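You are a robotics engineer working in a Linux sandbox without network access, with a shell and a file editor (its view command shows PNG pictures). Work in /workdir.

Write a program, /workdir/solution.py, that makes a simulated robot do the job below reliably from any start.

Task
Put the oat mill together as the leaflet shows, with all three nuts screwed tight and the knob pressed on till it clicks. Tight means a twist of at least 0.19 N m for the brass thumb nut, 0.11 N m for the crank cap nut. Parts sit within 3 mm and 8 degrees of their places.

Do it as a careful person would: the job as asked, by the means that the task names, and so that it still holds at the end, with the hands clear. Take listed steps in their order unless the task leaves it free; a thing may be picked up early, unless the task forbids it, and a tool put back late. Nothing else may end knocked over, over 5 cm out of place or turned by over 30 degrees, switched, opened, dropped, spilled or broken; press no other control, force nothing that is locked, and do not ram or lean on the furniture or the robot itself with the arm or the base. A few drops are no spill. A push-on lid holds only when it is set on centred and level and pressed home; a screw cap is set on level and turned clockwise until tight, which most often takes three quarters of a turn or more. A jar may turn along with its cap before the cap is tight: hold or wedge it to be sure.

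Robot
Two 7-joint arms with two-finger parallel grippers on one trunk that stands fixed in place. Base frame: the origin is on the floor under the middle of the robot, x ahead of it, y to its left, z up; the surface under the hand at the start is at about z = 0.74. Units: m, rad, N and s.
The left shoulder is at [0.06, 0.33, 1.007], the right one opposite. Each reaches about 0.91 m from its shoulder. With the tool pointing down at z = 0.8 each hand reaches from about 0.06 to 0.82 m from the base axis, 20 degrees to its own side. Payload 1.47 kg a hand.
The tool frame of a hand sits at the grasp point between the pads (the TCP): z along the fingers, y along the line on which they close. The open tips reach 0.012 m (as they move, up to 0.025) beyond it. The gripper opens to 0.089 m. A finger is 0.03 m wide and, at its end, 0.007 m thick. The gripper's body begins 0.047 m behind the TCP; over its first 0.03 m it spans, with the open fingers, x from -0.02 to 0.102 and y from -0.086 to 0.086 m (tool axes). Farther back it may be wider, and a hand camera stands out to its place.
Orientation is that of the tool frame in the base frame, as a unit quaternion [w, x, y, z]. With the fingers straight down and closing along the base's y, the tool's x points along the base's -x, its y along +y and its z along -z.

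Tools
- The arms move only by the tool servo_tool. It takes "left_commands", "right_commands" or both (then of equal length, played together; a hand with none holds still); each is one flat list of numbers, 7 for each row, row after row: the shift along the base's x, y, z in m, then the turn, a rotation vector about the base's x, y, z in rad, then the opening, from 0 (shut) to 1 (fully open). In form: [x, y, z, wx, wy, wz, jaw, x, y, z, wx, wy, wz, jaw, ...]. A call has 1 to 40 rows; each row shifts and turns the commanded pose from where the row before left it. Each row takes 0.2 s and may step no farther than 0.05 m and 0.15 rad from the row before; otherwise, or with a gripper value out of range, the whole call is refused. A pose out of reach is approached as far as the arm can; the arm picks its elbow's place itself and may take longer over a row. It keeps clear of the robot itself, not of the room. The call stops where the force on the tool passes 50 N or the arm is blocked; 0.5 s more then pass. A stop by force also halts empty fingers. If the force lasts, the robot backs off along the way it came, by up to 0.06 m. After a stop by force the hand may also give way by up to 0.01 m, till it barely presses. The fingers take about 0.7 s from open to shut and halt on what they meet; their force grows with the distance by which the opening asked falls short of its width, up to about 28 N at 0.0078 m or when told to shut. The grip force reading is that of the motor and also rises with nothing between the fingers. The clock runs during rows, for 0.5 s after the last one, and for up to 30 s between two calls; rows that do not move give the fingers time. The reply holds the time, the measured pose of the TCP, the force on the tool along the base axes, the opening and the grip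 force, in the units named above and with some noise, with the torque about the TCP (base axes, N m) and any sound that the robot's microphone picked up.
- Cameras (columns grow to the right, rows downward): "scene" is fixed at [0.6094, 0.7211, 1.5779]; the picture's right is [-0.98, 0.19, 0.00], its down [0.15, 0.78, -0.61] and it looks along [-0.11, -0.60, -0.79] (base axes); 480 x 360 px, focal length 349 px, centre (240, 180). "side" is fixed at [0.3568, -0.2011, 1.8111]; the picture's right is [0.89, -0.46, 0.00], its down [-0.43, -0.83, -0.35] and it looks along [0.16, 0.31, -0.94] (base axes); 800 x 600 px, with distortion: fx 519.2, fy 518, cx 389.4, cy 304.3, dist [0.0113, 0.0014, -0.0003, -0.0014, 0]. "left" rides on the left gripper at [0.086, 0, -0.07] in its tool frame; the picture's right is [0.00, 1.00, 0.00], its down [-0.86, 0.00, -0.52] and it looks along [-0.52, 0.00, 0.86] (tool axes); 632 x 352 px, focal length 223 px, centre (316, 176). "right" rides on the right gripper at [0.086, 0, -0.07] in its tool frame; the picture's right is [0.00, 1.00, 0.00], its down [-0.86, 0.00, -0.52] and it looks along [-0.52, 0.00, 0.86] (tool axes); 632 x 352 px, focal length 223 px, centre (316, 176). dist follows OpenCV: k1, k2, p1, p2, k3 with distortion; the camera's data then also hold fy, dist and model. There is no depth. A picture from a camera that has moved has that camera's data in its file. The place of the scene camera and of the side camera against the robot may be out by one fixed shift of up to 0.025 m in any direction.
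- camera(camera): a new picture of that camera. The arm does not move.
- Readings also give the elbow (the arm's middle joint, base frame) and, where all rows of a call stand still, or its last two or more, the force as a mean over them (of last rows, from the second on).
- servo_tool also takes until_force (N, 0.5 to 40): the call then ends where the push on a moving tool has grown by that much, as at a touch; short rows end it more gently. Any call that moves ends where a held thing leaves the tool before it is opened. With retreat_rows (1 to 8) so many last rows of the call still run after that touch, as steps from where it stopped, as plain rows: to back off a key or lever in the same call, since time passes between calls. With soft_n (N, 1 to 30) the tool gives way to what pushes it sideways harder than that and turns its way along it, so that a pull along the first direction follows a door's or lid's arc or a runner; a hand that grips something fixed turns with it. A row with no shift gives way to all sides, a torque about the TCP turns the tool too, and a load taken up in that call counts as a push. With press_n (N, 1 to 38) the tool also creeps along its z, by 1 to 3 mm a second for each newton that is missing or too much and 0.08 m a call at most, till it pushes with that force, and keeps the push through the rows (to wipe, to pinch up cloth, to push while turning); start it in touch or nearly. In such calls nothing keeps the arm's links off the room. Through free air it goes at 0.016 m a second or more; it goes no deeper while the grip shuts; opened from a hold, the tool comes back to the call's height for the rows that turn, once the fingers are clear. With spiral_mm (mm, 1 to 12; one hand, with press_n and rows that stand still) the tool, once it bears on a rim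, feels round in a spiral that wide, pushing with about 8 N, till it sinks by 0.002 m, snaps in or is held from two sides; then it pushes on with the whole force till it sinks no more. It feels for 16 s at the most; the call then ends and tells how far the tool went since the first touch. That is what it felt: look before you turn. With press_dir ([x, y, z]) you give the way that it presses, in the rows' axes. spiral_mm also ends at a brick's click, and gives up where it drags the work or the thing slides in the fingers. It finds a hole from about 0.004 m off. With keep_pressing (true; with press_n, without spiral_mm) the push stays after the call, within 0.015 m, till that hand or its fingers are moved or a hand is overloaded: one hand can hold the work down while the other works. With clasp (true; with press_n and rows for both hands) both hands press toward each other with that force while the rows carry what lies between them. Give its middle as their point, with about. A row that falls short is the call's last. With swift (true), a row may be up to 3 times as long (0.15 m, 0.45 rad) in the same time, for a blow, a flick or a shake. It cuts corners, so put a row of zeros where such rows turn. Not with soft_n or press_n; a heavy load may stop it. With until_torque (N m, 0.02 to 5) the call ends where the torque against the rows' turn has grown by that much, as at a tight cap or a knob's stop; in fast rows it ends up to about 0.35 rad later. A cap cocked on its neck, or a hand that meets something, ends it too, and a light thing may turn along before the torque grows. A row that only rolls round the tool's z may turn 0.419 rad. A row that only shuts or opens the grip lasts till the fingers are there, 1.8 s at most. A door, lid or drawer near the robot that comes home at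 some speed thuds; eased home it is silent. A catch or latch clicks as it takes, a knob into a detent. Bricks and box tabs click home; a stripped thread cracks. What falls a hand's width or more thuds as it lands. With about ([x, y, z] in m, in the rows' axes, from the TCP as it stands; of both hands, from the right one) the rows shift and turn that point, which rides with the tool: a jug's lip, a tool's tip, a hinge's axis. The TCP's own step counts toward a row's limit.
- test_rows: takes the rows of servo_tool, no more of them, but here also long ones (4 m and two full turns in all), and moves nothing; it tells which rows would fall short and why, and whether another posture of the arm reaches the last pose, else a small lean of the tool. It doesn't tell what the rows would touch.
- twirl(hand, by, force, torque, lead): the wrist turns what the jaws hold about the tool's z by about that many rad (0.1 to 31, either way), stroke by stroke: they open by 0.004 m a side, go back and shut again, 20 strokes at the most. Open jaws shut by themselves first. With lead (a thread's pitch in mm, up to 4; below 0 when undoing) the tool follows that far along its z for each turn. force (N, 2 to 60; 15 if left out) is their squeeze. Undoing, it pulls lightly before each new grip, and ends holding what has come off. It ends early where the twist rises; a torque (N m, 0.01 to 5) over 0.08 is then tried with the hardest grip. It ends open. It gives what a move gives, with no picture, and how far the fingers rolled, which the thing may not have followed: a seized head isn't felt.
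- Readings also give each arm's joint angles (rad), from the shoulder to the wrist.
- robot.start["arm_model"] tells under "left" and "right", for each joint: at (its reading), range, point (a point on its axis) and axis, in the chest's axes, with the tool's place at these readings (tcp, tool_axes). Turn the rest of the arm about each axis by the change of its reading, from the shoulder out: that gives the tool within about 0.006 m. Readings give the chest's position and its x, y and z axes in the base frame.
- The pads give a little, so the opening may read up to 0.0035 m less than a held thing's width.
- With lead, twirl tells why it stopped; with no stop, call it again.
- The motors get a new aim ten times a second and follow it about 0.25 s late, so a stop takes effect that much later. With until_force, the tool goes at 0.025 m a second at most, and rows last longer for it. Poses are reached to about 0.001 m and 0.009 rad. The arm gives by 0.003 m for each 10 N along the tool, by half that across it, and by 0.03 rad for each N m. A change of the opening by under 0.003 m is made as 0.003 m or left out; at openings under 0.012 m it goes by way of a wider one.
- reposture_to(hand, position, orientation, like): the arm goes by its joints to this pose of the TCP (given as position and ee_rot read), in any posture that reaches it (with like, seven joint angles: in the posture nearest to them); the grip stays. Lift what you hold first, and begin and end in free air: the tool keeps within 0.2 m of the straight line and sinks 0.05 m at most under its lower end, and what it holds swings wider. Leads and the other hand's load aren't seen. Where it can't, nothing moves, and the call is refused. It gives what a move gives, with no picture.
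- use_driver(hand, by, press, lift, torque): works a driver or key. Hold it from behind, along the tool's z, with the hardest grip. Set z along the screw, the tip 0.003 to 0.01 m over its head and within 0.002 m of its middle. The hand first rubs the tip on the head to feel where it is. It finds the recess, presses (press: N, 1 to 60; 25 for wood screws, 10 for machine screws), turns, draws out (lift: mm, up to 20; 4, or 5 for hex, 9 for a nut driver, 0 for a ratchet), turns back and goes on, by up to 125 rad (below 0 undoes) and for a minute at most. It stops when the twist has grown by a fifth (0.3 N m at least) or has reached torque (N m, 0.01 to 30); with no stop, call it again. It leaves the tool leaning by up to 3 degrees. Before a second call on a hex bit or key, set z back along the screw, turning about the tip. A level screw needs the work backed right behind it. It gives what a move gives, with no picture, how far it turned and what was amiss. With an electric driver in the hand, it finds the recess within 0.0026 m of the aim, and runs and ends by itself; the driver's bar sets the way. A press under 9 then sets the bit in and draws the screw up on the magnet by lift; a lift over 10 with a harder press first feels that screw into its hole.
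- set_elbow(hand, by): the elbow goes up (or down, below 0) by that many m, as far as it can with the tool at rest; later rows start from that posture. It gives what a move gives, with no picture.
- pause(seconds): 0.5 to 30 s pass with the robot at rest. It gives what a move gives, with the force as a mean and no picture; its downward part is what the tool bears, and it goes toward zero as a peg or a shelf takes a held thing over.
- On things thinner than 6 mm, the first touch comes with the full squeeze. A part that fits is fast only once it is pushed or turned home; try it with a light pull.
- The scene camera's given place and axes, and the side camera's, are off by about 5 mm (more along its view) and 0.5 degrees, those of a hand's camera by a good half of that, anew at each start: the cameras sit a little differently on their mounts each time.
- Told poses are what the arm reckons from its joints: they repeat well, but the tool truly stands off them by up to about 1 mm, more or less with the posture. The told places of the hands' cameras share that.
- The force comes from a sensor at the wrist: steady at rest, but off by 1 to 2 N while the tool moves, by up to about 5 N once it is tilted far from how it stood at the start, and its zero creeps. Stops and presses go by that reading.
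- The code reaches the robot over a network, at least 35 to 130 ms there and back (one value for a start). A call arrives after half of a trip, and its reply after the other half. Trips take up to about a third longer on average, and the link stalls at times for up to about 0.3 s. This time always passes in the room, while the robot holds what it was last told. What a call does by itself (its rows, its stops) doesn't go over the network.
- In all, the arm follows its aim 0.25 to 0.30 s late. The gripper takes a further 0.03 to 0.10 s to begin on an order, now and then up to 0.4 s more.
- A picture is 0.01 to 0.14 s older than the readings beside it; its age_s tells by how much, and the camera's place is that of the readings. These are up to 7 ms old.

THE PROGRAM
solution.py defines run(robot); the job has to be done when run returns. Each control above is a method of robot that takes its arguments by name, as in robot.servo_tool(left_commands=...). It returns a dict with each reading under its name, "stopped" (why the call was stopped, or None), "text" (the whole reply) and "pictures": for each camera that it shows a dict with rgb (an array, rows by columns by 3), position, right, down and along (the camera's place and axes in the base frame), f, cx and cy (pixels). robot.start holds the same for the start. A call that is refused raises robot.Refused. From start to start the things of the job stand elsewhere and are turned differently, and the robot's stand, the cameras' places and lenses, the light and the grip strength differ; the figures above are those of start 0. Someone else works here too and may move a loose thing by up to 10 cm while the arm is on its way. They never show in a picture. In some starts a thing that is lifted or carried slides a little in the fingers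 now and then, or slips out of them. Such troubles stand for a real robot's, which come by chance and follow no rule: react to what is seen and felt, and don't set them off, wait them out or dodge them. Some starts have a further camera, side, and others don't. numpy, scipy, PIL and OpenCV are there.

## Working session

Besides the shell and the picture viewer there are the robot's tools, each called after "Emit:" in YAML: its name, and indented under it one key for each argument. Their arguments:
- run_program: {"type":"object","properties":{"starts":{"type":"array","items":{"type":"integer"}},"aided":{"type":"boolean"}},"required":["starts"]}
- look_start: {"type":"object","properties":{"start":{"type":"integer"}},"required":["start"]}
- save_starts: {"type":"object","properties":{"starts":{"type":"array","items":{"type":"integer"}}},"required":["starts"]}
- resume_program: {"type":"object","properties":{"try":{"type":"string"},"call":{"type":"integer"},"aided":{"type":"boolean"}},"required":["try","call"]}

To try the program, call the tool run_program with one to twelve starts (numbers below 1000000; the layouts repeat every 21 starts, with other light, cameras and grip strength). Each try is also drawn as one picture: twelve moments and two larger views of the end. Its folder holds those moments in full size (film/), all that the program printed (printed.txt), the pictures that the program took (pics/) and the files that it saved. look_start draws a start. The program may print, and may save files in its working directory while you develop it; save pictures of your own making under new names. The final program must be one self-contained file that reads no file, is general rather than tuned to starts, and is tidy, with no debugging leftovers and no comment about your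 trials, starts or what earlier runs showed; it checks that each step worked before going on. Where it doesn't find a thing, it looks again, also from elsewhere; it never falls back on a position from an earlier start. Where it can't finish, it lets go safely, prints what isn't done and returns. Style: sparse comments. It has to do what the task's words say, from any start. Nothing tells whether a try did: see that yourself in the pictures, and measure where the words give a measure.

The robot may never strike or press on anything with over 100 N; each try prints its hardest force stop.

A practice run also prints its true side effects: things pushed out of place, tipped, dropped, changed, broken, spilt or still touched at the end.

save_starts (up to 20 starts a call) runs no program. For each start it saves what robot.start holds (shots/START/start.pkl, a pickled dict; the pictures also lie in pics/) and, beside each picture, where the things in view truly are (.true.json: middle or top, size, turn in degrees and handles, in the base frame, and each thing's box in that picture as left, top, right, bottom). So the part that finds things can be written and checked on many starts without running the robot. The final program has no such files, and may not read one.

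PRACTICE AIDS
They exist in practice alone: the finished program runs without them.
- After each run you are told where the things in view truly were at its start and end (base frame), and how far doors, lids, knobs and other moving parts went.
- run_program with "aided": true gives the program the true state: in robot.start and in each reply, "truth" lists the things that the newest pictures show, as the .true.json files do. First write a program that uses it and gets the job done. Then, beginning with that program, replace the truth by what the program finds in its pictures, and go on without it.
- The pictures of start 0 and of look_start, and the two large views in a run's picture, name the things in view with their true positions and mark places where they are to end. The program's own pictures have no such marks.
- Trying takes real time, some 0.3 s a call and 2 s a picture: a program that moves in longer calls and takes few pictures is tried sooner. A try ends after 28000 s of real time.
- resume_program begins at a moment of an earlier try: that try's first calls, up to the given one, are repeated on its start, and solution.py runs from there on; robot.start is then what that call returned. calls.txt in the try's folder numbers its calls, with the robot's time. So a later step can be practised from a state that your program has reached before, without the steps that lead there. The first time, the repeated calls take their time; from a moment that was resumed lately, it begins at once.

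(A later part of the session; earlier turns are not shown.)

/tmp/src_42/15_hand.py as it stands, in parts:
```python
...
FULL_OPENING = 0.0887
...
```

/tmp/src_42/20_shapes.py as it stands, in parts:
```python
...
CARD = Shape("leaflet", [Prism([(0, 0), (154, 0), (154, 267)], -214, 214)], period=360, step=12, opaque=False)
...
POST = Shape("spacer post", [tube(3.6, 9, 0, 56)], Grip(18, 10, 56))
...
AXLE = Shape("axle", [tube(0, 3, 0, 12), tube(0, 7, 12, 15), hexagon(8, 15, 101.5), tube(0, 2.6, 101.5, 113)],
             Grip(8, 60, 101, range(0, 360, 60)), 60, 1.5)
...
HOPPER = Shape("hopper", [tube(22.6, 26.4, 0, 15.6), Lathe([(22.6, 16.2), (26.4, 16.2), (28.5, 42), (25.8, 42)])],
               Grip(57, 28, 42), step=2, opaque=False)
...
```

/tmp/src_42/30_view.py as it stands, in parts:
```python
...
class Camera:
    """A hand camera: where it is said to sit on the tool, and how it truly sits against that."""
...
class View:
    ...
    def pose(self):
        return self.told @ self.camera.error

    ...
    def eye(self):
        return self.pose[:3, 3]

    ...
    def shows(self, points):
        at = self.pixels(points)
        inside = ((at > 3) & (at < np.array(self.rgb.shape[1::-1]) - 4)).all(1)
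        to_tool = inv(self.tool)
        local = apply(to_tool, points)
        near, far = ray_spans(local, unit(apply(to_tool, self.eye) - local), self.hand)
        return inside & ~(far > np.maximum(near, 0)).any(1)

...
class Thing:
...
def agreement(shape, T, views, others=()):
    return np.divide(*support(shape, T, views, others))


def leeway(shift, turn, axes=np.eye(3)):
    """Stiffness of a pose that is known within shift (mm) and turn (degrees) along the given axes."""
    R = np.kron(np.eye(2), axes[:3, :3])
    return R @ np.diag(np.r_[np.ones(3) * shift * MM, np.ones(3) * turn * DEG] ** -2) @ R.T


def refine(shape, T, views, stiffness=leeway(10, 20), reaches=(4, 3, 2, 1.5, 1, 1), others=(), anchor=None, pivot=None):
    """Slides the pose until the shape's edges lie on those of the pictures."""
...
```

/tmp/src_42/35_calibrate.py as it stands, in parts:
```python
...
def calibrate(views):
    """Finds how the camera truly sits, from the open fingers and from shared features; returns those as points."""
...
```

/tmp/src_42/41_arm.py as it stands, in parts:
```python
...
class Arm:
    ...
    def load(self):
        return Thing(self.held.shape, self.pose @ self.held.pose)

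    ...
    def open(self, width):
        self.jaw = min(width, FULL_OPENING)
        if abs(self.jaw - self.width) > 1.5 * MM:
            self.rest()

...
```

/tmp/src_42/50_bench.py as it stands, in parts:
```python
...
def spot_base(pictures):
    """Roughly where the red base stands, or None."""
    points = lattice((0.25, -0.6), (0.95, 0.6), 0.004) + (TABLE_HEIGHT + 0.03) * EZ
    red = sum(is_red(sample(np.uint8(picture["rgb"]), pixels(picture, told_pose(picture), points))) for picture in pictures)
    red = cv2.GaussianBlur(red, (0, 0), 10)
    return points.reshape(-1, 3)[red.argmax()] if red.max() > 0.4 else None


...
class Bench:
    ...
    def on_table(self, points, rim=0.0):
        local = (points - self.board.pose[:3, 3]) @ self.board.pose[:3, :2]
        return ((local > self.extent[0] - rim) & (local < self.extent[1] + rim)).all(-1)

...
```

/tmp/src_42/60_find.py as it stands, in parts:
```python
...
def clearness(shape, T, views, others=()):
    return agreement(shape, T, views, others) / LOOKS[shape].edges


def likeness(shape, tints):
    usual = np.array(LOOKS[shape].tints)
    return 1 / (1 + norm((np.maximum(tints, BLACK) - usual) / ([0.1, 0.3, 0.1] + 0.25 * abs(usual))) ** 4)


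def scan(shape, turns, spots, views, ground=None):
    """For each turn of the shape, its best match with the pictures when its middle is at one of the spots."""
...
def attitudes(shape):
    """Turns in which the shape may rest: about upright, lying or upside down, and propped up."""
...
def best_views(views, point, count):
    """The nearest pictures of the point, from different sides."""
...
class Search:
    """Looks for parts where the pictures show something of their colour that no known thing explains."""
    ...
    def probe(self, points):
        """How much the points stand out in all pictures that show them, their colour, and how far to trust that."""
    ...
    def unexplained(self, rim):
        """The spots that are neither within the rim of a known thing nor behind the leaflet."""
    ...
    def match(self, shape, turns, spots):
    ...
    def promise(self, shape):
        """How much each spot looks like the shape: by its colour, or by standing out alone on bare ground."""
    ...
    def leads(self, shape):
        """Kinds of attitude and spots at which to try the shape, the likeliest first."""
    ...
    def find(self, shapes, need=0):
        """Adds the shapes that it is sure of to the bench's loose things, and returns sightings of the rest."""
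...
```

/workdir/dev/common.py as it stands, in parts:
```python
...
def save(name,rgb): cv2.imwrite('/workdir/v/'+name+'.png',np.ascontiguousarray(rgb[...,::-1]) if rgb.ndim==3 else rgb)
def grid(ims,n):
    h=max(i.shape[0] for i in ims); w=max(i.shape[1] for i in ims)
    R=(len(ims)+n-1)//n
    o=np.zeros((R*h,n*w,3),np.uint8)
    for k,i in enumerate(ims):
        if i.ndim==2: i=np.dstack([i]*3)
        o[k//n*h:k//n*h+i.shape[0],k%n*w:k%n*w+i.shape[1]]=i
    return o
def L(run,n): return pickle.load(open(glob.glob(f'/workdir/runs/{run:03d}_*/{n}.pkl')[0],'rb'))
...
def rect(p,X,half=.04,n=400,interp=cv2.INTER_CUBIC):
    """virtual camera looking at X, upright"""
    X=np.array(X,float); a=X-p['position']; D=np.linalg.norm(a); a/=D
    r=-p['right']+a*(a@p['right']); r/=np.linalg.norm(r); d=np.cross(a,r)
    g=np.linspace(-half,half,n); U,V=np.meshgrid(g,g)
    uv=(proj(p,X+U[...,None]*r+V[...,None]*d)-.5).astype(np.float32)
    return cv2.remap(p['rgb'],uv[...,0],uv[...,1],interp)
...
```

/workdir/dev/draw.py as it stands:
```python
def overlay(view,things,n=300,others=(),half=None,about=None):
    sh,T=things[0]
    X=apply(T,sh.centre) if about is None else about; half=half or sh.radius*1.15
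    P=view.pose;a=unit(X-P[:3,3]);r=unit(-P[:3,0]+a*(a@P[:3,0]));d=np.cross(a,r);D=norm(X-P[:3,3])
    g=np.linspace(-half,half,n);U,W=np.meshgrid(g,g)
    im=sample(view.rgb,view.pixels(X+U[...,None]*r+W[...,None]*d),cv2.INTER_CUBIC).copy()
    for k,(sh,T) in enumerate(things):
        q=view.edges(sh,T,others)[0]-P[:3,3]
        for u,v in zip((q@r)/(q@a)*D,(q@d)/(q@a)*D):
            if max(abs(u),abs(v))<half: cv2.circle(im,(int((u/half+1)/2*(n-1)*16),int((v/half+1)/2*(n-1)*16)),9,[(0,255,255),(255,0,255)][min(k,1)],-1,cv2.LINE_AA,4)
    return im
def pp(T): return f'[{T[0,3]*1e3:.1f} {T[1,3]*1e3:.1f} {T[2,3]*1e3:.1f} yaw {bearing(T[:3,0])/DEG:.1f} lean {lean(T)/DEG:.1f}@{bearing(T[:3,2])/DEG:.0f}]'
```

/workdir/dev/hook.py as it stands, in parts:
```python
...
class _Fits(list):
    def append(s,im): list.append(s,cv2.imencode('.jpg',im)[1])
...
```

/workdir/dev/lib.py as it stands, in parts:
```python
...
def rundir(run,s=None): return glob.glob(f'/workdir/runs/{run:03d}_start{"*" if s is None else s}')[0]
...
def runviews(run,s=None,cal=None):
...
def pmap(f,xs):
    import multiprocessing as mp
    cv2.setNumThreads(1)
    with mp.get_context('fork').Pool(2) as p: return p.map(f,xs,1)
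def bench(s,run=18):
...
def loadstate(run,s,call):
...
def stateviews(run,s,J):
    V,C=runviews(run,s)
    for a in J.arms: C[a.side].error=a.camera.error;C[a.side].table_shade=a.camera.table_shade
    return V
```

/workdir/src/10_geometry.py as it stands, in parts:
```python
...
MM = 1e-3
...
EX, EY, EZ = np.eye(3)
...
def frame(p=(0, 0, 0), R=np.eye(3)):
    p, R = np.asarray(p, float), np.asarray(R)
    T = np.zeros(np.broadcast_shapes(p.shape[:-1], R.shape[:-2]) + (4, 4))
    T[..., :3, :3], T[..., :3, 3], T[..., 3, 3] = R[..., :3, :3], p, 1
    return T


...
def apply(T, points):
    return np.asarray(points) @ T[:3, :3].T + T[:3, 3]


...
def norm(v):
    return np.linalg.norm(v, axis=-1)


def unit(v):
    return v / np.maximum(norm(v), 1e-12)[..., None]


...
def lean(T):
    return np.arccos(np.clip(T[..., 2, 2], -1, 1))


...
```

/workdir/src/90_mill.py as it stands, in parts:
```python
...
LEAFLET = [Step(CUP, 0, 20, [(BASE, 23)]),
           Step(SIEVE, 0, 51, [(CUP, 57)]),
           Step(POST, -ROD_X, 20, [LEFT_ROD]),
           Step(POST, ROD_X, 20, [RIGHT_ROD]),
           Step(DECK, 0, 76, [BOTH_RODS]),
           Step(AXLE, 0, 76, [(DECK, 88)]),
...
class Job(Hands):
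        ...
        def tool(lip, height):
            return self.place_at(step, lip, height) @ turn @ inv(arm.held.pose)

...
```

Emit:
run_program:
  starts: [168,169,170,171,172,173]

```text
start 168: the program ran to its end; ended at 1629 s after 793 calls; force stops 0; side effects: none; picture: runs/047_start168/film.png
truly, at the start (base frame, m): flour cup middle [0.434, 0.244, 0.767], turned 93.0 degrees; flour sieve middle [0.481, 0.445, 0.758], turned 94.0 degrees; spacer post middle [0.393, 0.132, 0.768], turned 20.0 degrees; spacer post middle [0.723, 0.483, 0.768], turned 167.0 degrees; spacer post middle [0.682, 0.35, 0.777], turned -90.0 degrees; spacer post middle [0.729, 0.1, 0.777], turned 131.0 degrees; burr deck middle [0.477, 0.034, 0.759], turned -149.0 degrees; mill axle middle [0.682, -0.075, 0.806], turned -90.0 degrees; cone burr middle [0.723, -0.264, 0.763], turned -174.0 degrees; ring burr middle [0.512, 0.24, 0.76], turned 28.0 degrees; mill hopper middle [0.556, 0.467, 0.767], turned -4.0 degrees; mill bridge middle [0.414, -0.131, 0.752], turned 98.0 degrees; mill crank middle [0.484, -0.219, 0.761], turned -90.0 degrees; brass thumb nut middle [0.482, 0.177, 0.757], turned 74.0 degrees; brass thumb nut middle [0.733, -0.145, 0.757], turned -73.0 degrees; crank cap nut middle [0.592, -0.215, 0.758], turned -90.0 degrees
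truly, at the end (base frame, m): flour cup middle [0.632, 0.089, 0.787], turned -80.0 degrees; flour sieve middle [0.631, 0.088, 0.809], turned -74.0 degrees; spacer post middle [0.632, 0.154, 0.797], turned -119.0 degrees; spacer post middle [0.632, 0.154, 0.865], turned 113.0 degrees; spacer post middle [0.632, 0.022, 0.797], turned -160.0 degrees; spacer post middle [0.632, 0.022, 0.865], turned 2.0 degrees; burr deck middle [0.632, 0.088, 0.835], turned 90.0 degrees; mill axle middle [0.632, 0.088, 0.882], turned -29.0 degrees; cone burr middle [0.632, 0.088, 0.854], turned -91.0 degrees; ring burr middle [0.633, 0.088, 0.848], turned 89.0 degrees; mill hopper middle [0.632, 0.087, 0.866], turned 176.0 degrees; mill bridge middle [0.632, 0.088, 0.899], turned 90.0 degrees; mill crank middle [0.633, 0.05, 0.924], turned -89.0 degrees; brass thumb nut middle [0.632, 0.155, 0.913], turned -53.0 degrees; brass thumb nut middle [0.632, 0.023, 0.913], turned -130.0 degrees; crank cap nut middle [0.632, 0.088, 0.938], turned -158.0 degrees
Trying again: the spacer post slid in the fingers.
The mill is assembled.

start 169: the program ran to its end; ended at 1761 s after 866 calls; force stops 0; side effects: none; picture: runs/047_start169/film.png
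truly, at the start (base frame, m): flour cup middle [0.733, 0.047, 0.767], turned 136.0 degrees; flour sieve middle [0.761, 0.294, 0.754], turned 21.0 degrees; spacer post middle [0.835, 0.24, 0.768], turned -75.0 degrees; spacer post middle [0.477, 0.234, 0.777], turned -101.0 degrees; spacer post middle [0.682, 0.25, 0.777], turned -90.0 degrees; spacer post middle [0.554, 0.243, 0.777], turned -110.0 degrees; burr deck middle [0.469, 0.085, 0.759], turned 89.0 degrees; mill axle middle [0.682, -0.175, 0.806], turned -90.0 degrees; cone burr middle [0.723, -0.076, 0.763], turned -88.0 degrees; ring burr middle [0.645, 0.146, 0.76], turned -177.0 degrees; mill hopper middle [0.476, 0.342, 0.77], turned 7.0 degrees; mill bridge middle [0.399, -0.017, 0.746], turned 88.0 degrees; mill crank middle [0.522, -0.247, 0.761], turned -101.0 degrees; brass thumb nut middle [0.558, -0.162, 0.757], turned -105.0 degrees; brass thumb nut middle [0.861, -0.269, 0.748], turned 17.0 degrees; crank cap nut middle [0.592, -0.315, 0.758], turned -90.0 degrees
truly, at the end (base frame, m): flour cup middle [0.632, -0.01, 0.787], turned -136.0 degrees; flour sieve middle [0.633, -0.01, 0.809], turned 21.0 degrees; spacer post middle [0.632, 0.056, 0.797], turned 39.0 degrees; spacer post middle [0.632, 0.056, 0.865], turned -154.0 degrees; spacer post middle [0.633, -0.076, 0.797], turned 25.0 degrees; spacer post middle [0.632, -0.076, 0.865], turned -41.0 degrees; burr deck middle [0.632, -0.01, 0.835], turned -90.0 degrees; mill axle middle [0.632, -0.01, 0.882], turned 91.0 degrees; cone burr middle [0.632, -0.01, 0.854], turned -88.0 degrees; ring burr middle [0.632, -0.01, 0.848], turned -91.0 degrees; mill hopper middle [0.632, -0.009, 0.866], turned 98.0 degrees; mill bridge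 middle [0.632, -0.01, 0.899], turned -90.0 degrees; mill crank middle [0.632, -0.048, 0.924], turned -89.0 degrees; brass thumb nut middle [0.632, 0.056, 0.913], turned 27.0 degrees; brass thumb nut middle [0.632, -0.076, 0.913], turned -108.0 degrees; crank cap nut middle [0.632, -0.011, 0.938], turned 58.0 degrees
Trying again: the spacer post has been moved.
Trying again: the spacer post has been moved.
Trying again: the ring burr has been moved.
The mill is assembled.

start 170: the program ran to its end; ended at 1978 s after 940 calls; force stops 0; side effects: none; picture: runs/047_start170/film.png
truly, at the start (base frame, m): flour cup middle [0.573, 0.127, 0.767], turned 62.0 degrees; flour sieve middle [0.767, 0.225, 0.754], turned -21.0 degrees; spacer post middle [0.795, 0.333, 0.768], turned 123.0 degrees; spacer post middle [0.634, 0.115, 0.777], turned -147.0 degrees; spacer post middle [0.682, 0.2, 0.777], turned -90.0 degrees; spacer post middle [0.41, 0.063, 0.768], turned -121.0 degrees; burr deck middle [0.525, -0.06, 0.759], turned -90.0 degrees; mill axle middle [0.682, -0.225, 0.806], turned -90.0 degrees; cone burr middle [0.796, -0.36, 0.754], turned -140.0 degrees; ring burr middle [0.452, 0.145, 0.76], turned 157.0 degrees; mill hopper middle [0.617, 0.294, 0.77], turned 30.0 degrees; mill bridge middle [0.453, -0.06, 0.755], turned -90.0 degrees; mill crank middle [0.604, -0.426, 0.757], turned -162.0 degrees; brass thumb nut middle [0.457, -0.222, 0.757], turned 122.0 degrees; brass thumb nut middle [0.743, -0.074, 0.757], turned 77.0 degrees; crank cap nut middle [0.592, -0.365, 0.758], turned -90.0 degrees
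truly, at the end (base frame, m): flour cup middle [0.632, -0.06, 0.787], turned 179.0 degrees; flour sieve middle [0.633, -0.06, 0.809], turned 14.0 degrees; spacer post middle [0.631, -0.127, 0.865], turned 113.0 degrees; spacer post middle [0.632, 0.006, 0.865], turned 22.0 degrees; spacer post middle [0.632, 0.006, 0.797], turned 29.0 degrees; spacer post middle [0.631, -0.126, 0.797], turned -131.0 degrees; burr deck middle [0.632, -0.061, 0.835], turned -90.0 degrees; mill axle middle [0.632, -0.061, 0.882], turned 90.0 degrees; cone burr middle [0.632, -0.061, 0.854], turned -88.0 degrees; ring burr middle [0.632, -0.061, 0.848], turned -90.0 degrees; mill hopper middle [0.617, 0.294, 0.77], turned 30.0 degrees; mill bridge middle [0.632, -0.061, 0.899], turned 90.0 degrees; mill crank middle [0.632, -0.098, 0.924], turned -90.0 degrees; brass thumb nut middle [0.632, 0.006, 0.913], turned -160.0 degrees; brass thumb nut middle [0.631, -0.126, 0.913], turned 153.0 degrees; crank cap nut middle [0.631, -0.061, 0.938], turned 50.0 degrees
Trying again: the hopper is nowhere to be seen.
Trying again: the fingers missed the bridge.
The mill is assembled.

start 171: the program ran to its end; ended at 1700 s after 808 calls; force stops 0; side effects: none; picture: runs/047_start171/film.png
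truly, at the start (base frame, m): flour cup middle [0.541, 0.271, 0.767], turned 98.0 degrees; flour sieve middle [0.609, 0.363, 0.758], turned 155.0 degrees; spacer post middle [0.43, 0.107, 0.777], turned 152.0 degrees; spacer post middle [0.406, 0.291, 0.768], turned -147.0 degrees; spacer post middle [0.682, 0.35, 0.777], turned -90.0 degrees; spacer post middle [0.699, 0.436, 0.777], turned -32.0 degrees; burr deck middle [0.478, -0.052, 0.759], turned 119.0 degrees; mill axle middle [0.682, -0.075, 0.806], turned -90.0 degrees; cone burr middle [0.646, -0.225, 0.763], turned -90.0 degrees; ring burr middle [0.76, 0.392, 0.756], turned -66.0 degrees; mill hopper middle [0.654, 0.257, 0.77], turned 88.0 degrees; mill bridge middle [0.414, 0.427, 0.751], turned 94.0 degrees; mill crank middle [0.506, -0.202, 0.761], turned -51.0 degrees; brass thumb nut middle [0.723, -0.225, 0.757], turned 83.0 degrees; brass thumb nut middle [0.743, -0.165, 0.757], turned -59.0 degrees; crank cap nut middle [0.592, -0.215, 0.758], turned -90.0 degrees
truly, at the end (base frame, m): flour cup middle [0.632, 0.09, 0.787], turned 63.0 degrees; flour sieve middle [0.632, 0.089, 0.809], turned 175.0 degrees; spacer post middle [0.632, 0.156, 0.797], turned 42.0 degrees; spacer post middle [0.632, 0.024, 0.865], turned 104.0 degrees; spacer post middle [0.632, 0.155, 0.865], turned -39.0 degrees; spacer post middle [0.632, 0.024, 0.797], turned -82.0 degrees; burr deck middle [0.632, 0.09, 0.835], turned -90.0 degrees; mill axle middle [0.632, 0.09, 0.882], turned 150.0 degrees; cone burr middle [0.632, 0.09, 0.854], turned -150.0 degrees; ring burr middle [0.633, 0.09, 0.848], turned -90.0 degrees; mill hopper middle [0.633, 0.09, 0.866], turned 92.0 degrees; mill bridge middle [0.632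, 0.09, 0.899], turned 90.0 degrees; mill crank middle [0.632, 0.052, 0.924], turned -90.0 degrees; brass thumb nut middle [0.632, 0.156, 0.913], turned 23.0 degrees; brass thumb nut middle [0.632, 0.024, 0.913], turned 138.0 degrees; crank cap nut middle [0.632, 0.09, 0.938], turned 77.0 degrees
Trying again: the bridge cannot be taken as it lies.
The mill is assembled.

start 172: the program ran to its end; ended at 1814 s after 824 calls; force stops 0; side effects: none; picture: runs/047_start172/film.png
truly, at the start (base frame, m): flour cup middle [0.668, 0.445, 0.767], turned -160.0 degrees; flour sieve middle [0.58, 0.3, 0.758], turned 174.0 degrees; spacer post middle [0.646, -0.063, 0.777], turned 141.0 degrees; spacer post middle [0.595, 0.434, 0.777], turned -69.0 degrees; spacer post middle [0.732, 0.35, 0.777], turned -90.0 degrees; spacer post middle [0.529, 0.415, 0.777], turned 132.0 degrees; burr deck middle [0.575, 0.09, 0.759], turned -90.0 degrees; mill axle middle [0.732, -0.075, 0.806], turned -90.0 degrees; cone burr middle [0.578, -0.28, 0.759], turned 147.0 degrees; ring burr middle [0.795, 0.171, 0.76], turned -98.0 degrees; mill hopper middle [0.669, 0.26, 0.77], turned -81.0 degrees; mill bridge middle [0.503, 0.09, 0.755], turned -90.0 degrees; mill crank middle [0.543, -0.087, 0.761], turned -147.0 degrees; brass thumb nut middle [0.506, 0.215, 0.757], turned 65.0 degrees; brass thumb nut middle [0.781, -0.184, 0.757], turned 21.0 degrees; crank cap nut middle [0.642, -0.215, 0.758], turned -90.0 degrees
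truly, at the end (base frame, m): flour cup middle [0.682, 0.09, 0.787], turned -136.0 degrees; flour sieve middle [0.681, 0.089, 0.809], turned -150.0 degrees; spacer post middle [0.682, 0.023, 0.865], turned 75.0 degrees; spacer post middle [0.682, 0.024, 0.797], turned 56.0 degrees; spacer post middle [0.682, 0.156, 0.797], turned 102.0 degrees; spacer post middle [0.682, 0.155, 0.865], turned -20.0 degrees; burr deck middle [0.682, 0.09, 0.835], turned -90.0 degrees; mill axle middle [0.682, 0.09, 0.882], turned -30.0 degrees; cone burr middle [0.682, 0.09, 0.854], turned -90.0 degrees; ring burr middle [0.682, 0.09, 0.848], turned 90.0 degrees; mill hopper middle [0.682, 0.091, 0.866], turned -50.0 degrees; mill bridge middle [0.682, 0.09, 0.899], turned 90.0 degrees; mill crank middle [0.682, 0.052, 0.924], turned -90.0 degrees; brass thumb nut middle [0.682, 0.156, 0.913], turned 144.0 degrees; brass thumb nut middle [0.682, 0.024, 0.913], turned 52.0 degrees; crank cap nut middle [0.682, 0.089, 0.938], turned -121.0 degrees
The mill is assembled.

start 173: the program ran to its end; ended at 1743 s after 862 calls; force stops 0; side effects: none; picture: runs/047_start173/film.png
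truly, at the start (base frame, m): flour cup middle [0.493, 0.388, 0.767], turned -16.0 degrees; flour sieve middle [0.589, 0.396, 0.758], turned -174.0 degrees; spacer post middle [0.761, 0.346, 0.777], turned -160.0 degrees; spacer post middle [0.727, 0.49, 0.768], turned 59.0 degrees; spacer post middle [0.732, 0.3, 0.777], turned -90.0 degrees; spacer post middle [0.566, 0.266, 0.777], turned -48.0 degrees; burr deck middle [0.575, 0.04, 0.759], turned -90.0 degrees; mill axle middle [0.732, -0.125, 0.806], turned -90.0 degrees; cone burr middle [0.608, -0.367, 0.754], turned -110.0 degrees; ring burr middle [0.656, 0.283, 0.76], turned 123.0 degrees; mill hopper middle [0.568, 0.188, 0.77], turned 80.0 degrees; mill bridge middle [0.503, 0.04, 0.755], turned -90.0 degrees; mill crank middle [0.571, -0.125, 0.761], turned -90.0 degrees; brass thumb nut middle [0.729, -0.317, 0.757], turned -121.0 degrees; brass thumb nut middle [0.436, -0.001, 0.748], turned 39.0 degrees; crank cap nut middle [0.642, -0.265, 0.758], turned -90.0 degrees
truly, at the end (base frame, m): flour cup middle [0.683, 0.04, 0.787], turned 85.0 degrees; flour sieve middle [0.684, 0.041, 0.809], turned 151.0 degrees; spacer post middle [0.683, -0.026, 0.865], turned 105.0 degrees; spacer post middle [0.683, -0.026, 0.797], turned -23.0 degrees; spacer post middle [0.682, 0.106, 0.865], turned 154.0 degrees; spacer post middle [0.682, 0.106, 0.797], turned -132.0 degrees; burr deck middle [0.683, 0.04, 0.835], turned -90.0 degrees; mill axle middle [0.683, 0.04, 0.882], turned 29.0 degrees; cone burr middle [0.683, 0.04, 0.854], turned -151.0 degrees; ring burr middle [0.683, 0.04, 0.848], turned 91.0 degrees; mill hopper middle [0.684, 0.04, 0.866], turned 69.0 degrees; mill bridge middle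 [0.683, 0.04, 0.899], turned -90.0 degrees; mill crank middle [0.682, 0.002, 0.924], turned -91.0 degrees; brass thumb nut middle [0.683, -0.026, 0.913], turned 123.0 degrees; brass thumb nut middle [0.682, 0.106, 0.913], turned 62.0 degrees; crank cap nut middle [0.682, 0.04, 0.938], turned 70.0 degrees
Trying again: the fingers missed the cone burr.
The mill is assembled.
```

View /workdir/runs/047_start170/film.png

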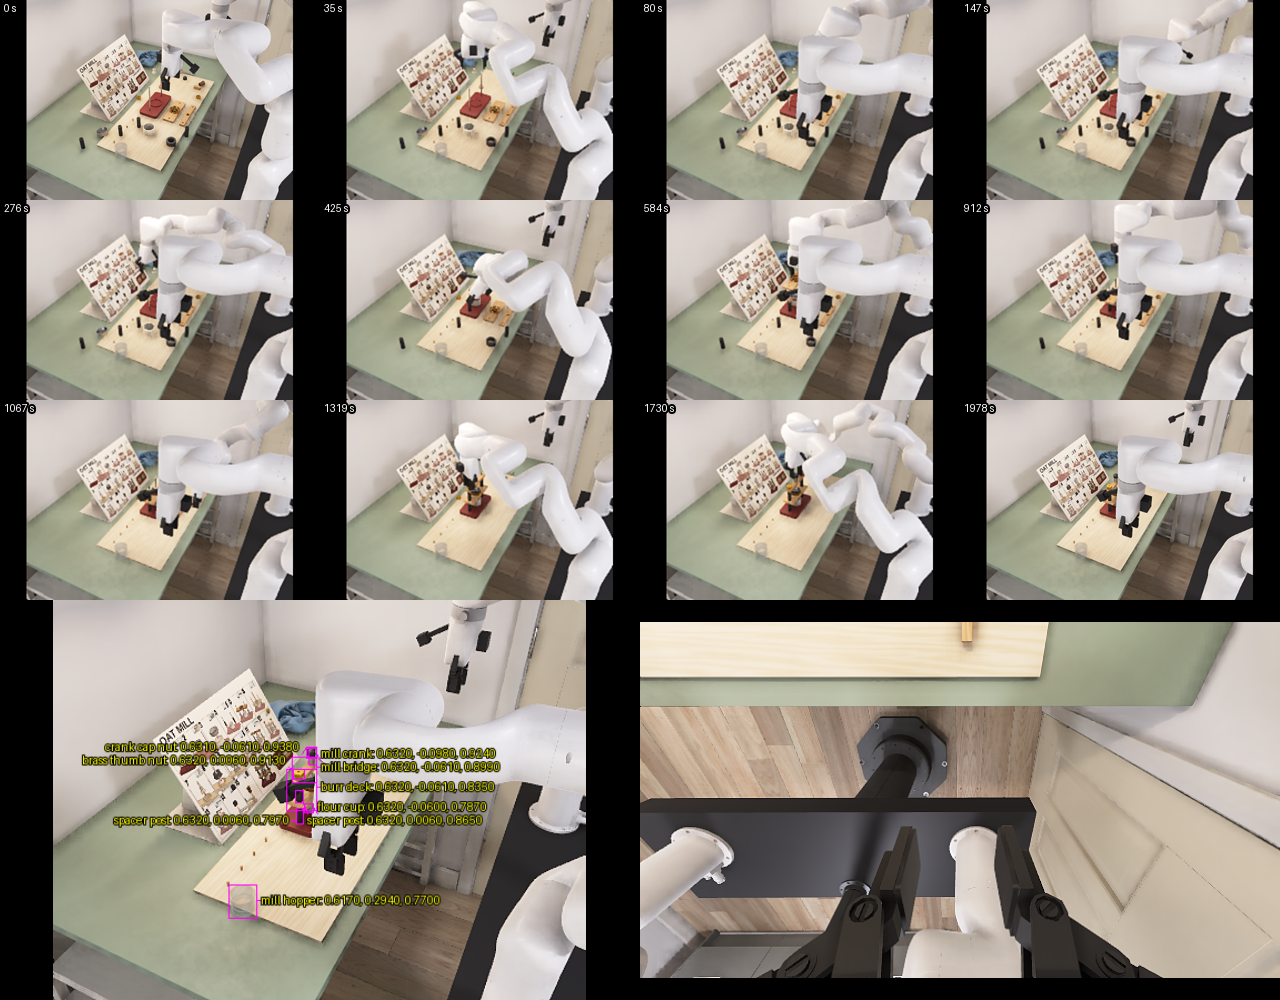

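```bash
cd /workdir; ls runs/047_start170; ls runs/047_start170/pics | wc -l; ls runs/047_start170/pics | head -8; cat runs/047_start170/pics/$(ls runs/047_start170/pics | grep json | sed -n 8p); cat dev/common.py | head -40
```

```text
calls.txt
film
film.png
pics
printed.txt
solution.py
576
000_left.json
000_left.png
000_right.json
000_right.png
000_scene.json
000_scene.png
000_side.json
000_side.png
{"position": [0.4809, -0.0064, 1.0867], "right": [-0.8835, 0.3217, 0.3405], "down": [0.4581, 0.7452, 0.4846], "along": [-0.0979, 0.5841, -0.8058], "f": 223.3, "cx": 316.0, "cy": 176.0, "age_s": 0.124}import os;os.environ["OPENBLAS_NUM_THREADS"]="1"
import json,pickle,glob,numpy as np,cv2
def truth(s):
    out=[]
    for f in sorted(glob.glob(f'/workdir/shots/{s}/pics/*.true.json')):
        for t in json.load(open(f))['things']:
            c=t.get('centre') or t.get('top')
            if not any(o['name']==t['name'] and (o.get('centre') or o.get('top'))==c for o in out): out.append(t)
    return sorted(out,key=lambda t:t['name'])
def start(s): return pickle.load(open(f'/workdir/shots/{s}/start.pkl','rb'))
def save(name,rgb): cv2.imwrite('/workdir/v/'+name+'.png',np.ascontiguousarray(rgb[...,::-1]) if rgb.ndim==3 else rgb)
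def grid(ims,n):
    h=max(i.shape[0] for i in ims); w=max(i.shape[1] for i in ims)
    R=(len(ims)+n-1)//n
    o=np.zeros((R*h,n*w,3),np.uint8)
    for k,i in enumerate(ims):
        if i.ndim==2: i=np.dstack([i]*3)
        o[k//n*h:k//n*h+i.shape[0],k%n*w:k%n*w+i.shape[1]]=i
    return o
def L(run,n): return pickle.load(open(glob.glob(f'/workdir/runs/{run:03d}_*/{n}.pkl')[0],'rb'))
def proj(p,X):
    d=np.asarray(X,float)-p['position']; z=d@p['along']
    return np.stack([p['cx']+p['f']*(d@p['right'])/z,p['cy']+p['f']*(d@p['down'])/z],-1)
def rect(p,X,half=.04,n=400,interp=cv2.INTER_CUBIC):
    """virtual camera looking at X, upright"""
    X=np.array(X,float); a=X-p['position']; D=np.linalg.norm(a); a/=D
    r=-p['right']+a*(a@p['right']); r/=np.linalg.norm(r); d=np.cross(a,r)
    g=np.linspace(-half,half,n); U,V=np.meshgrid(g,g)
    uv=(proj(p,X+U[...,None]*r+V[...,None]*d)-.5).astype(np.float32)
    return cv2.remap(p['rgb'],uv[...,0],uv[...,1],interp)
def ray(p,u,v):
    d=p['along']+p['right']*(u-p['cx'])/p['f']+p['down']*(v-p['cy'])/p['f']; return p['position'],d/np.linalg.norm(d)
def tri(rs):
    A=sum(np.eye(3)-np.outer(d,d) for o,d in rs); b=sum((np.eye(3)-np.outer(d,d))@o for o,d in rs); return np.linalg.solve(A,b)
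def onz(p,u,v,z):
    o,d=ray(p,u,v); return o+d*(z-o[2])/d[2]
np.set_printoptions(suppress=True,precision=4,linewidth=170)
def plane(p,O,U,V,ur,vr,s=5,step=10):
    """rectify onto plane O+u*U+v*V (mm), with a grid"""
    u=np.arange(ur[0]*s,ur[1]*s)/s; v=np.arange(vr[0]*s,vr[1]*s)/s; A,B=np.meshgrid(u,v)
```

```bash
cd /workdir/dev; cat >> lib.py <<'E'
def picviews(run,s):
    MOUNT=frame([.086,0,-.07],np.c_[[0,1,0],[-.856,0,-.517],[-.517,0,.856]])
    V0,C0=runviews(40,148);C={h:Camera() for h in C0}
    for h in C: C[h].mounts=[C0[h].mount]
    out=[]
    for f in sorted(glob.glob(rundir(run,s)+'/pics/*.json')):
        n,h=os.path.basename(f)[:-5].split('_')
        if h in C and int(n):
            p={k:np.array(v) if isinstance(v,list) else v for k,v in json.load(open(f)).items()};p['rgb']=cv2.imread(f[:-4]+'png')[...,::-1]
            v=View(p,C[h],FULL_OPENING);v.side=h;v.n=len(out);v.file=n;out.append(v)
    return out
def picbench(run,s,V):
    cloud=[calibrate([v for v in V[:26] if v.side==h]) for h in('left','right')]
    return Bench(V[:26],np.concatenate(cloud),spot_base([v.picture for v in V[:26]]))
E
cat > q22.py <<'E'
from lib import *
V=picviews(47,170);b=picbench(47,170,V);P=np.array([.617,.294,.749])
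print([(v.camera.dazzled,np.mean(v.glare).round(2)) for v in (V[0],V[20])],[v.side for v in V[:30]].count('left'))
S=Search(b,V[:26]);rest=S.find([st.shape for st in LEAFLET])
print([(t.shape.name,np.int32(t.centre*1e3).tolist()) for t in b.loose]);print([(round(r,2),t.shape.name,np.int32(t.centre*1e3).tolist()) for r,t in rest])
print(S.probe(P[None]+np.array([[0,0,.007],[0,0,.018],[0,0,.04]])))
spots=S.spots[norm((S.spots-P)[...,:2])<.02]
r,t=S.match(HOPPER,attitudes(HOPPER)[0],spots);print(r,pp(t.pose))
vs=best_views(S.views,t.centre,10);T=t.pose
filled,_,trust=S.probe(apply(T,HOPPER.hull-MM*unit(HOPPER.hull-HOPPER.centre)))
print(clearness(HOPPER,T,vs),np.percentile(filled[trust>.3],20),np.median(S.probe(apply(T,HOPPER.bulk))[1],axis=0))
print([np.int32(s.mean(0)*1e3).tolist()[:2]+[k] for k,s in S.leads(HOPPER)[:16]])
ims=[overlay(v,[],250,half=.05) if 0 else rect(dict(v.picture),P+.02*EZ,.05,250) for v in vs[:8]]
f,c,tr=S.layers[0]
m=np.uint8(np.dstack([f*255*tr,S.promise(HOPPER)*500,f*tr*255*likeness(HOPPER,c)]).clip(0,255))
save('a',np.vstack([grid(ims,4),cv2.resize(m,None,fx=2,fy=2)]))
print([(v.n,v.side,np.int32(v.tool[:3,3]*1e3).tolist()) for v in V[26:] if v.n<175 and v.shows(P[None])[0] and norm(v.eye-P)<.35])
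E
time python q22.py </dev/null
```

```text
[(np.False_, np.float64(0.0)), (np.False_, np.float64(0.0))] 13
[('bridge', [453, -59, 756]), ('thumb nut', [456, -221, 756]), ('ring burr', [451, 145, 759]), ('cap nut', [591, -365, 757]), ('spacer post', [409, 63, 767]), ('spacer post', [681, 200, 776]), ('spacer post', [633, 115, 776]), ('spacer post', [794, 333, 767]), ('flour cup', [572, 127, 767]), ('flour sieve', [766, 224, 754]), ('axle', [682, -225, 806]), ('burr deck', [524, -59, 758]), ('thumb nut', [742, -74, 756]), ('cone burr', [796, -360, 753])]
[(np.float64(1.0), 'crank', [604, -426, 757]), (np.float64(1.0), 'crank', [604, -426, 757]), (np.float64(0.97), 'crank', [604, -426, 757]), (np.float64(0.52), 'crank', [789, -224, 757]), (np.float64(1.22), 'knob', [480, -348, 761]), (np.float64(1.22), 'knob', [480, -348, 761]), (np.float64(1.22), 'knob', [480, -348, 761])]
(array([0.3851, 0.3798, 0.3933], dtype=float32), array([[ 0.0533, -0.0073,  0.0187],
       [ 0.0333, -0.026 ,  0.0247],
       [ 0.0271, -0.0193,  0.0229]], dtype=float32), array([0.8824, 0.8824, 0.875 ], dtype=float32))
1.2905085937951575 [616.5 294.6 750.5 yaw 180.0 lean 0.3@-50]
1.2905085937951575 0.38356403 [ 0.0238 -0.0086  0.0423]
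[[921, -264, 0], [921, -264, 1], [944, -246, 0], [944, -246, 1], [915, -293, 0], [611, -423, 0], [921, -264, 2], [915, -293, 1], [950, -276, 0], [611, -423, 1], [915, -234, 0], [786, -252, 0], [950, -276, 1], [891, -273, 0], [944, -246, 2], [915, -234, 1]]
[(44, 'left', [571, 127, 836]), (45, 'left', [572, 128, 776]), (46, 'left', [572, 128, 777]), (47, 'left', [572, 128, 806]), (152, 'left', [624, 214, 999]), (153, 'left', [624, 315, 999]), (154, 'left', [624, 275, 1000]), (174, 'left', [633, 116, 855])]
real	3m4.196s
user	3m3.448s
sys	0m0.607s
```

View /workdir/v/a.png

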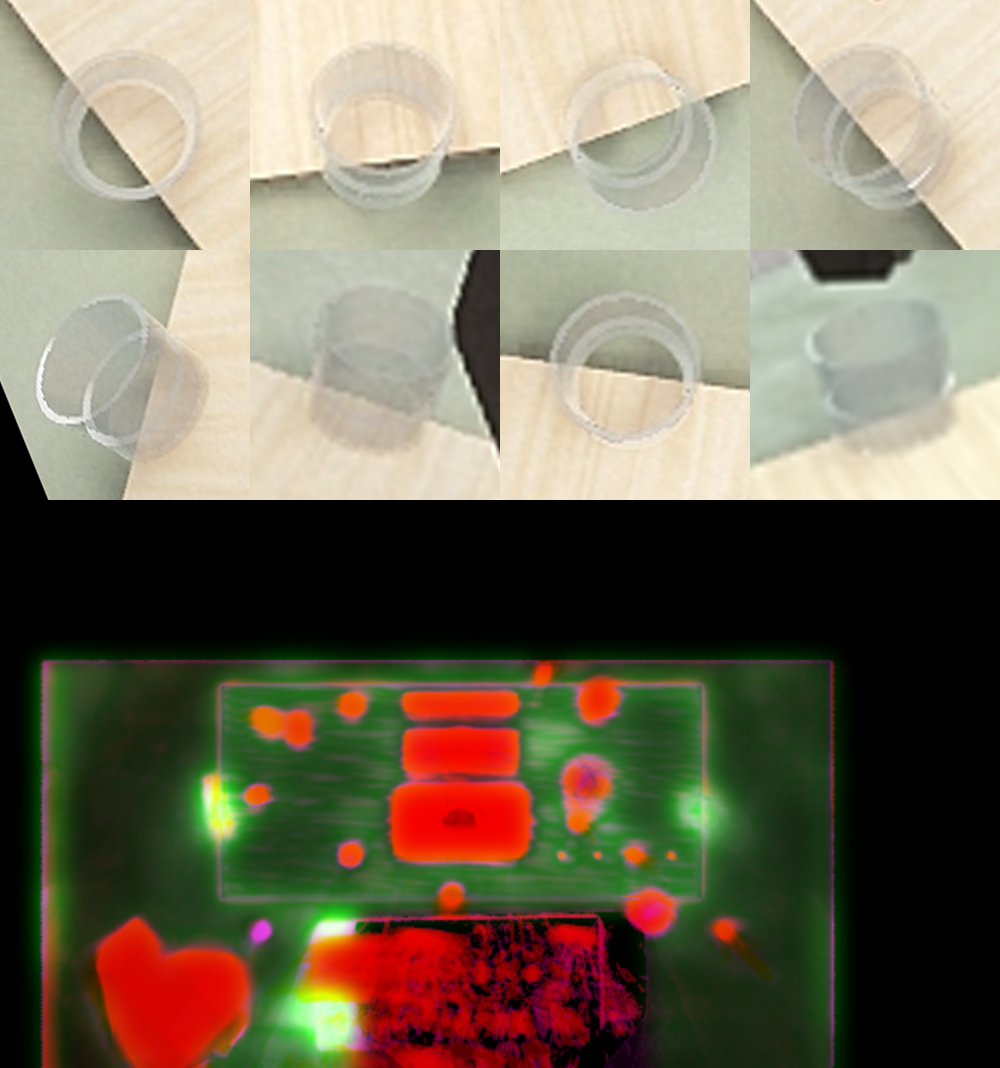

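```bash
cd /workdir/dev; cat > q23.py <<'E'
from lib import *
import re
def first(s): return min(int(re.findall(r'state(\d+)',f)[0]) for f in glob.glob(rundir(40,s)+'/state*.pkl'))
def tiles(S,shape,n=5):
    ok=S.unexplained(3*MM)&S.bench.on_table(S.spots)&(S.layers[0][2]>.5);out=[]
    for i in range(0,ok.shape[0],16):
        for j in range(0,ok.shape[1],16):
            spots=S.spots[i:i+16,j:j+16][ok[i:i+16,j:j+16]]
            if len(spots):
                out+=scan(shape,[np.eye(3)],spots,best_views(S.views,spots.mean(0),n),S.bench.ground)
    return sorted(out,key=lambda e:-e[0])
def one(s):
    if s==170:
        V=picviews(47,170)[:26];b=picbench(47,170,V);b.loose=[Thing(HOPPER,frame((.6165,.2946,.749)))]
    else:
        J=loadstate(40,s,first(s));b=J.bench;V=stateviews(40,s,J)[:26]
    if s==160: b.loose.append(Thing(POST,frame((.6702,.3805,.74))))
    txt=f'{s} '
    for card in b.leaflet:
        t=time.process_time();d=np.arange(-100,101,2);ag=[agreement(CARD,card.pose@frame(x*MM*EZ),V) for x in d]
        txt+=f'card {d[np.argmax(ag)]} {max(ag):.2f} med {np.median(ag):.2f} at0 {ag[50]:.2f} {time.process_time()-t:.0f}s '
        T=refine(CARD,card.pose@frame(d[np.argmax(ag)]*MM*EZ),V,leeway((5,5,1),(.1,.1,2)));txt+=f'-> {agreement(CARD,T,V):.2f}'
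    S=Search(b,V);L=list(b.loose);seen=set()
    for th in L[::-1]:
        if th.shape.long or th.shape is AXLE or lean(th.pose)>.1 or th.shape in seen or (th.shape not in(HOPPER,POST) and s%3): continue
        seen.add(th.shape);b.loose=[t for t in L if t is not th];t=time.process_time();R=tiles(S,th.shape)
        k=[i for i,(x,T) in enumerate(R) if norm((T-th.pose)[:2,3])<.012];o=[x for i,(x,T) in enumerate(R) if i not in k]
        txt+=f'\n   {th.shape.name} rank {k[0]+1 if k else None} {R[k[0]][0] if k else 0:.2f} vs {o[0]:.2f} {o[4]:.2f} {time.process_time()-t:.0f}s'
    print(txt,flush=True)
pmap(one,[170,160,148,150,151,152,153,154,155,157,163,165,167])
E
timeout 570 python q23.py </dev/null
```

```text
160 card 6 0.29 med 0.11 at0 0.27 2s -> 0.44
   spacer post rank 1 0.36 vs 0.13 0.10 3s
   hopper rank 1 0.33 vs 0.17 0.11 4s
170 card 68 0.25 med 0.06 at0 0.05 1s -> 0.43
   hopper rank 3 0.26 vs 0.29 0.18 3s
148 card 2 0.25 med 0.09 at0 0.18 2s -> 0.41
   spacer post rank 1 0.33 vs 0.12 0.10 2s
   hopper rank 1 0.26 vs 0.15 0.12 3s
151 card 4 0.26 med 0.07 at0 0.16 2s -> 0.36
   hopper rank 1 0.25 vs 0.16 0.13 3s
   spacer post rank 1 0.37 vs 0.13 0.09 2s
150 card 4 0.28 med 0.09 at0 0.21 2s -> 0.39
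   spacer post rank 1 0.33 vs 0.16 0.10 2s
   hopper rank 1 0.26 vs 0.17 0.12 3s
   cone burr rank 1 0.25 vs 0.12 0.09 3s
   flour sieve rank 1 0.40 vs 0.23 0.16 3s
   flour cup rank 1 0.39 vs 0.21 0.18 3s
   cap nut rank 1 0.46 vs 0.18 0.14 2s
   thumb nut rank 1 0.34 vs 0.17 0.14 2s
152 card 8 0.26 med 0.10 at0 0.25 2s -> 0.36
   hopper rank 1 0.25 vs 0.15 0.11 3s
   spacer post rank 2 0.33 vs 0.40 0.11 2s
154 card 6 0.26 med 0.09 at0 0.23 2s -> 0.35
   spacer post rank 1 0.33 vs 0.15 0.11 2s
   hopper rank 1 0.25 vs 0.15 0.11 3s
155 card 8 0.31 med 0.13 at0 0.28 2s -> 0.33
   hopper rank 1 0.22 vs 0.16 0.12 3s
   spacer post rank 1 0.37 vs 0.14 0.11 2s
153 card 0 0.24 med 0.06 at0 0.24 2s -> 0.42
   ring burr rank 1 0.35 vs 0.16 0.12 4s
   hopper rank 1 0.22 vs 0.15 0.13 4s
   cone burr rank 1 0.22 vs 0.13 0.10 4s
   cap nut rank 1 0.35 vs 0.18 0.13 3s
   flour cup rank 1 0.40 vs 0.18 0.16 3s
   spacer post rank 1 0.43 vs 0.12 0.10 3s
   thumb nut rank 1 0.40 vs 0.17 0.12 3s
157 card 0 0.31 med 0.13 at0 0.31 2s -> 0.46
   hopper rank 1 0.23 vs 0.15 0.12 3s
   spacer post rank 1 0.43 vs 0.12 0.11 2s
163 card 8 0.27 med 0.11 at0 0.24 2s -> 0.29
   spacer post rank 1 0.42 vs 0.12 0.11 2s
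167 card 8 0.30 med 0.12 at0 0.23 1s -> 0.44
   hopper rank 1 0.32 vs 0.16 0.12 2s
   spacer post rank 1 0.36 vs 0.16 0.10 3s
165 card -2 0.30 med 0.11 at0 0.29 1s -> 0.44
   cap nut rank 1 0.46 vs 0.18 0.15 2s
   hopper rank 1 0.24 vs 0.17 0.12 3s
   cone burr rank 1 0.28 vs 0.14 0.09 4s
   spacer post rank 1 0.37 vs 0.14 0.11 3s
   ring burr rank 1 0.34 vs 0.16 0.13 4s
   thumb nut rank 1 0.37 vs 0.19 0.14 3s
```

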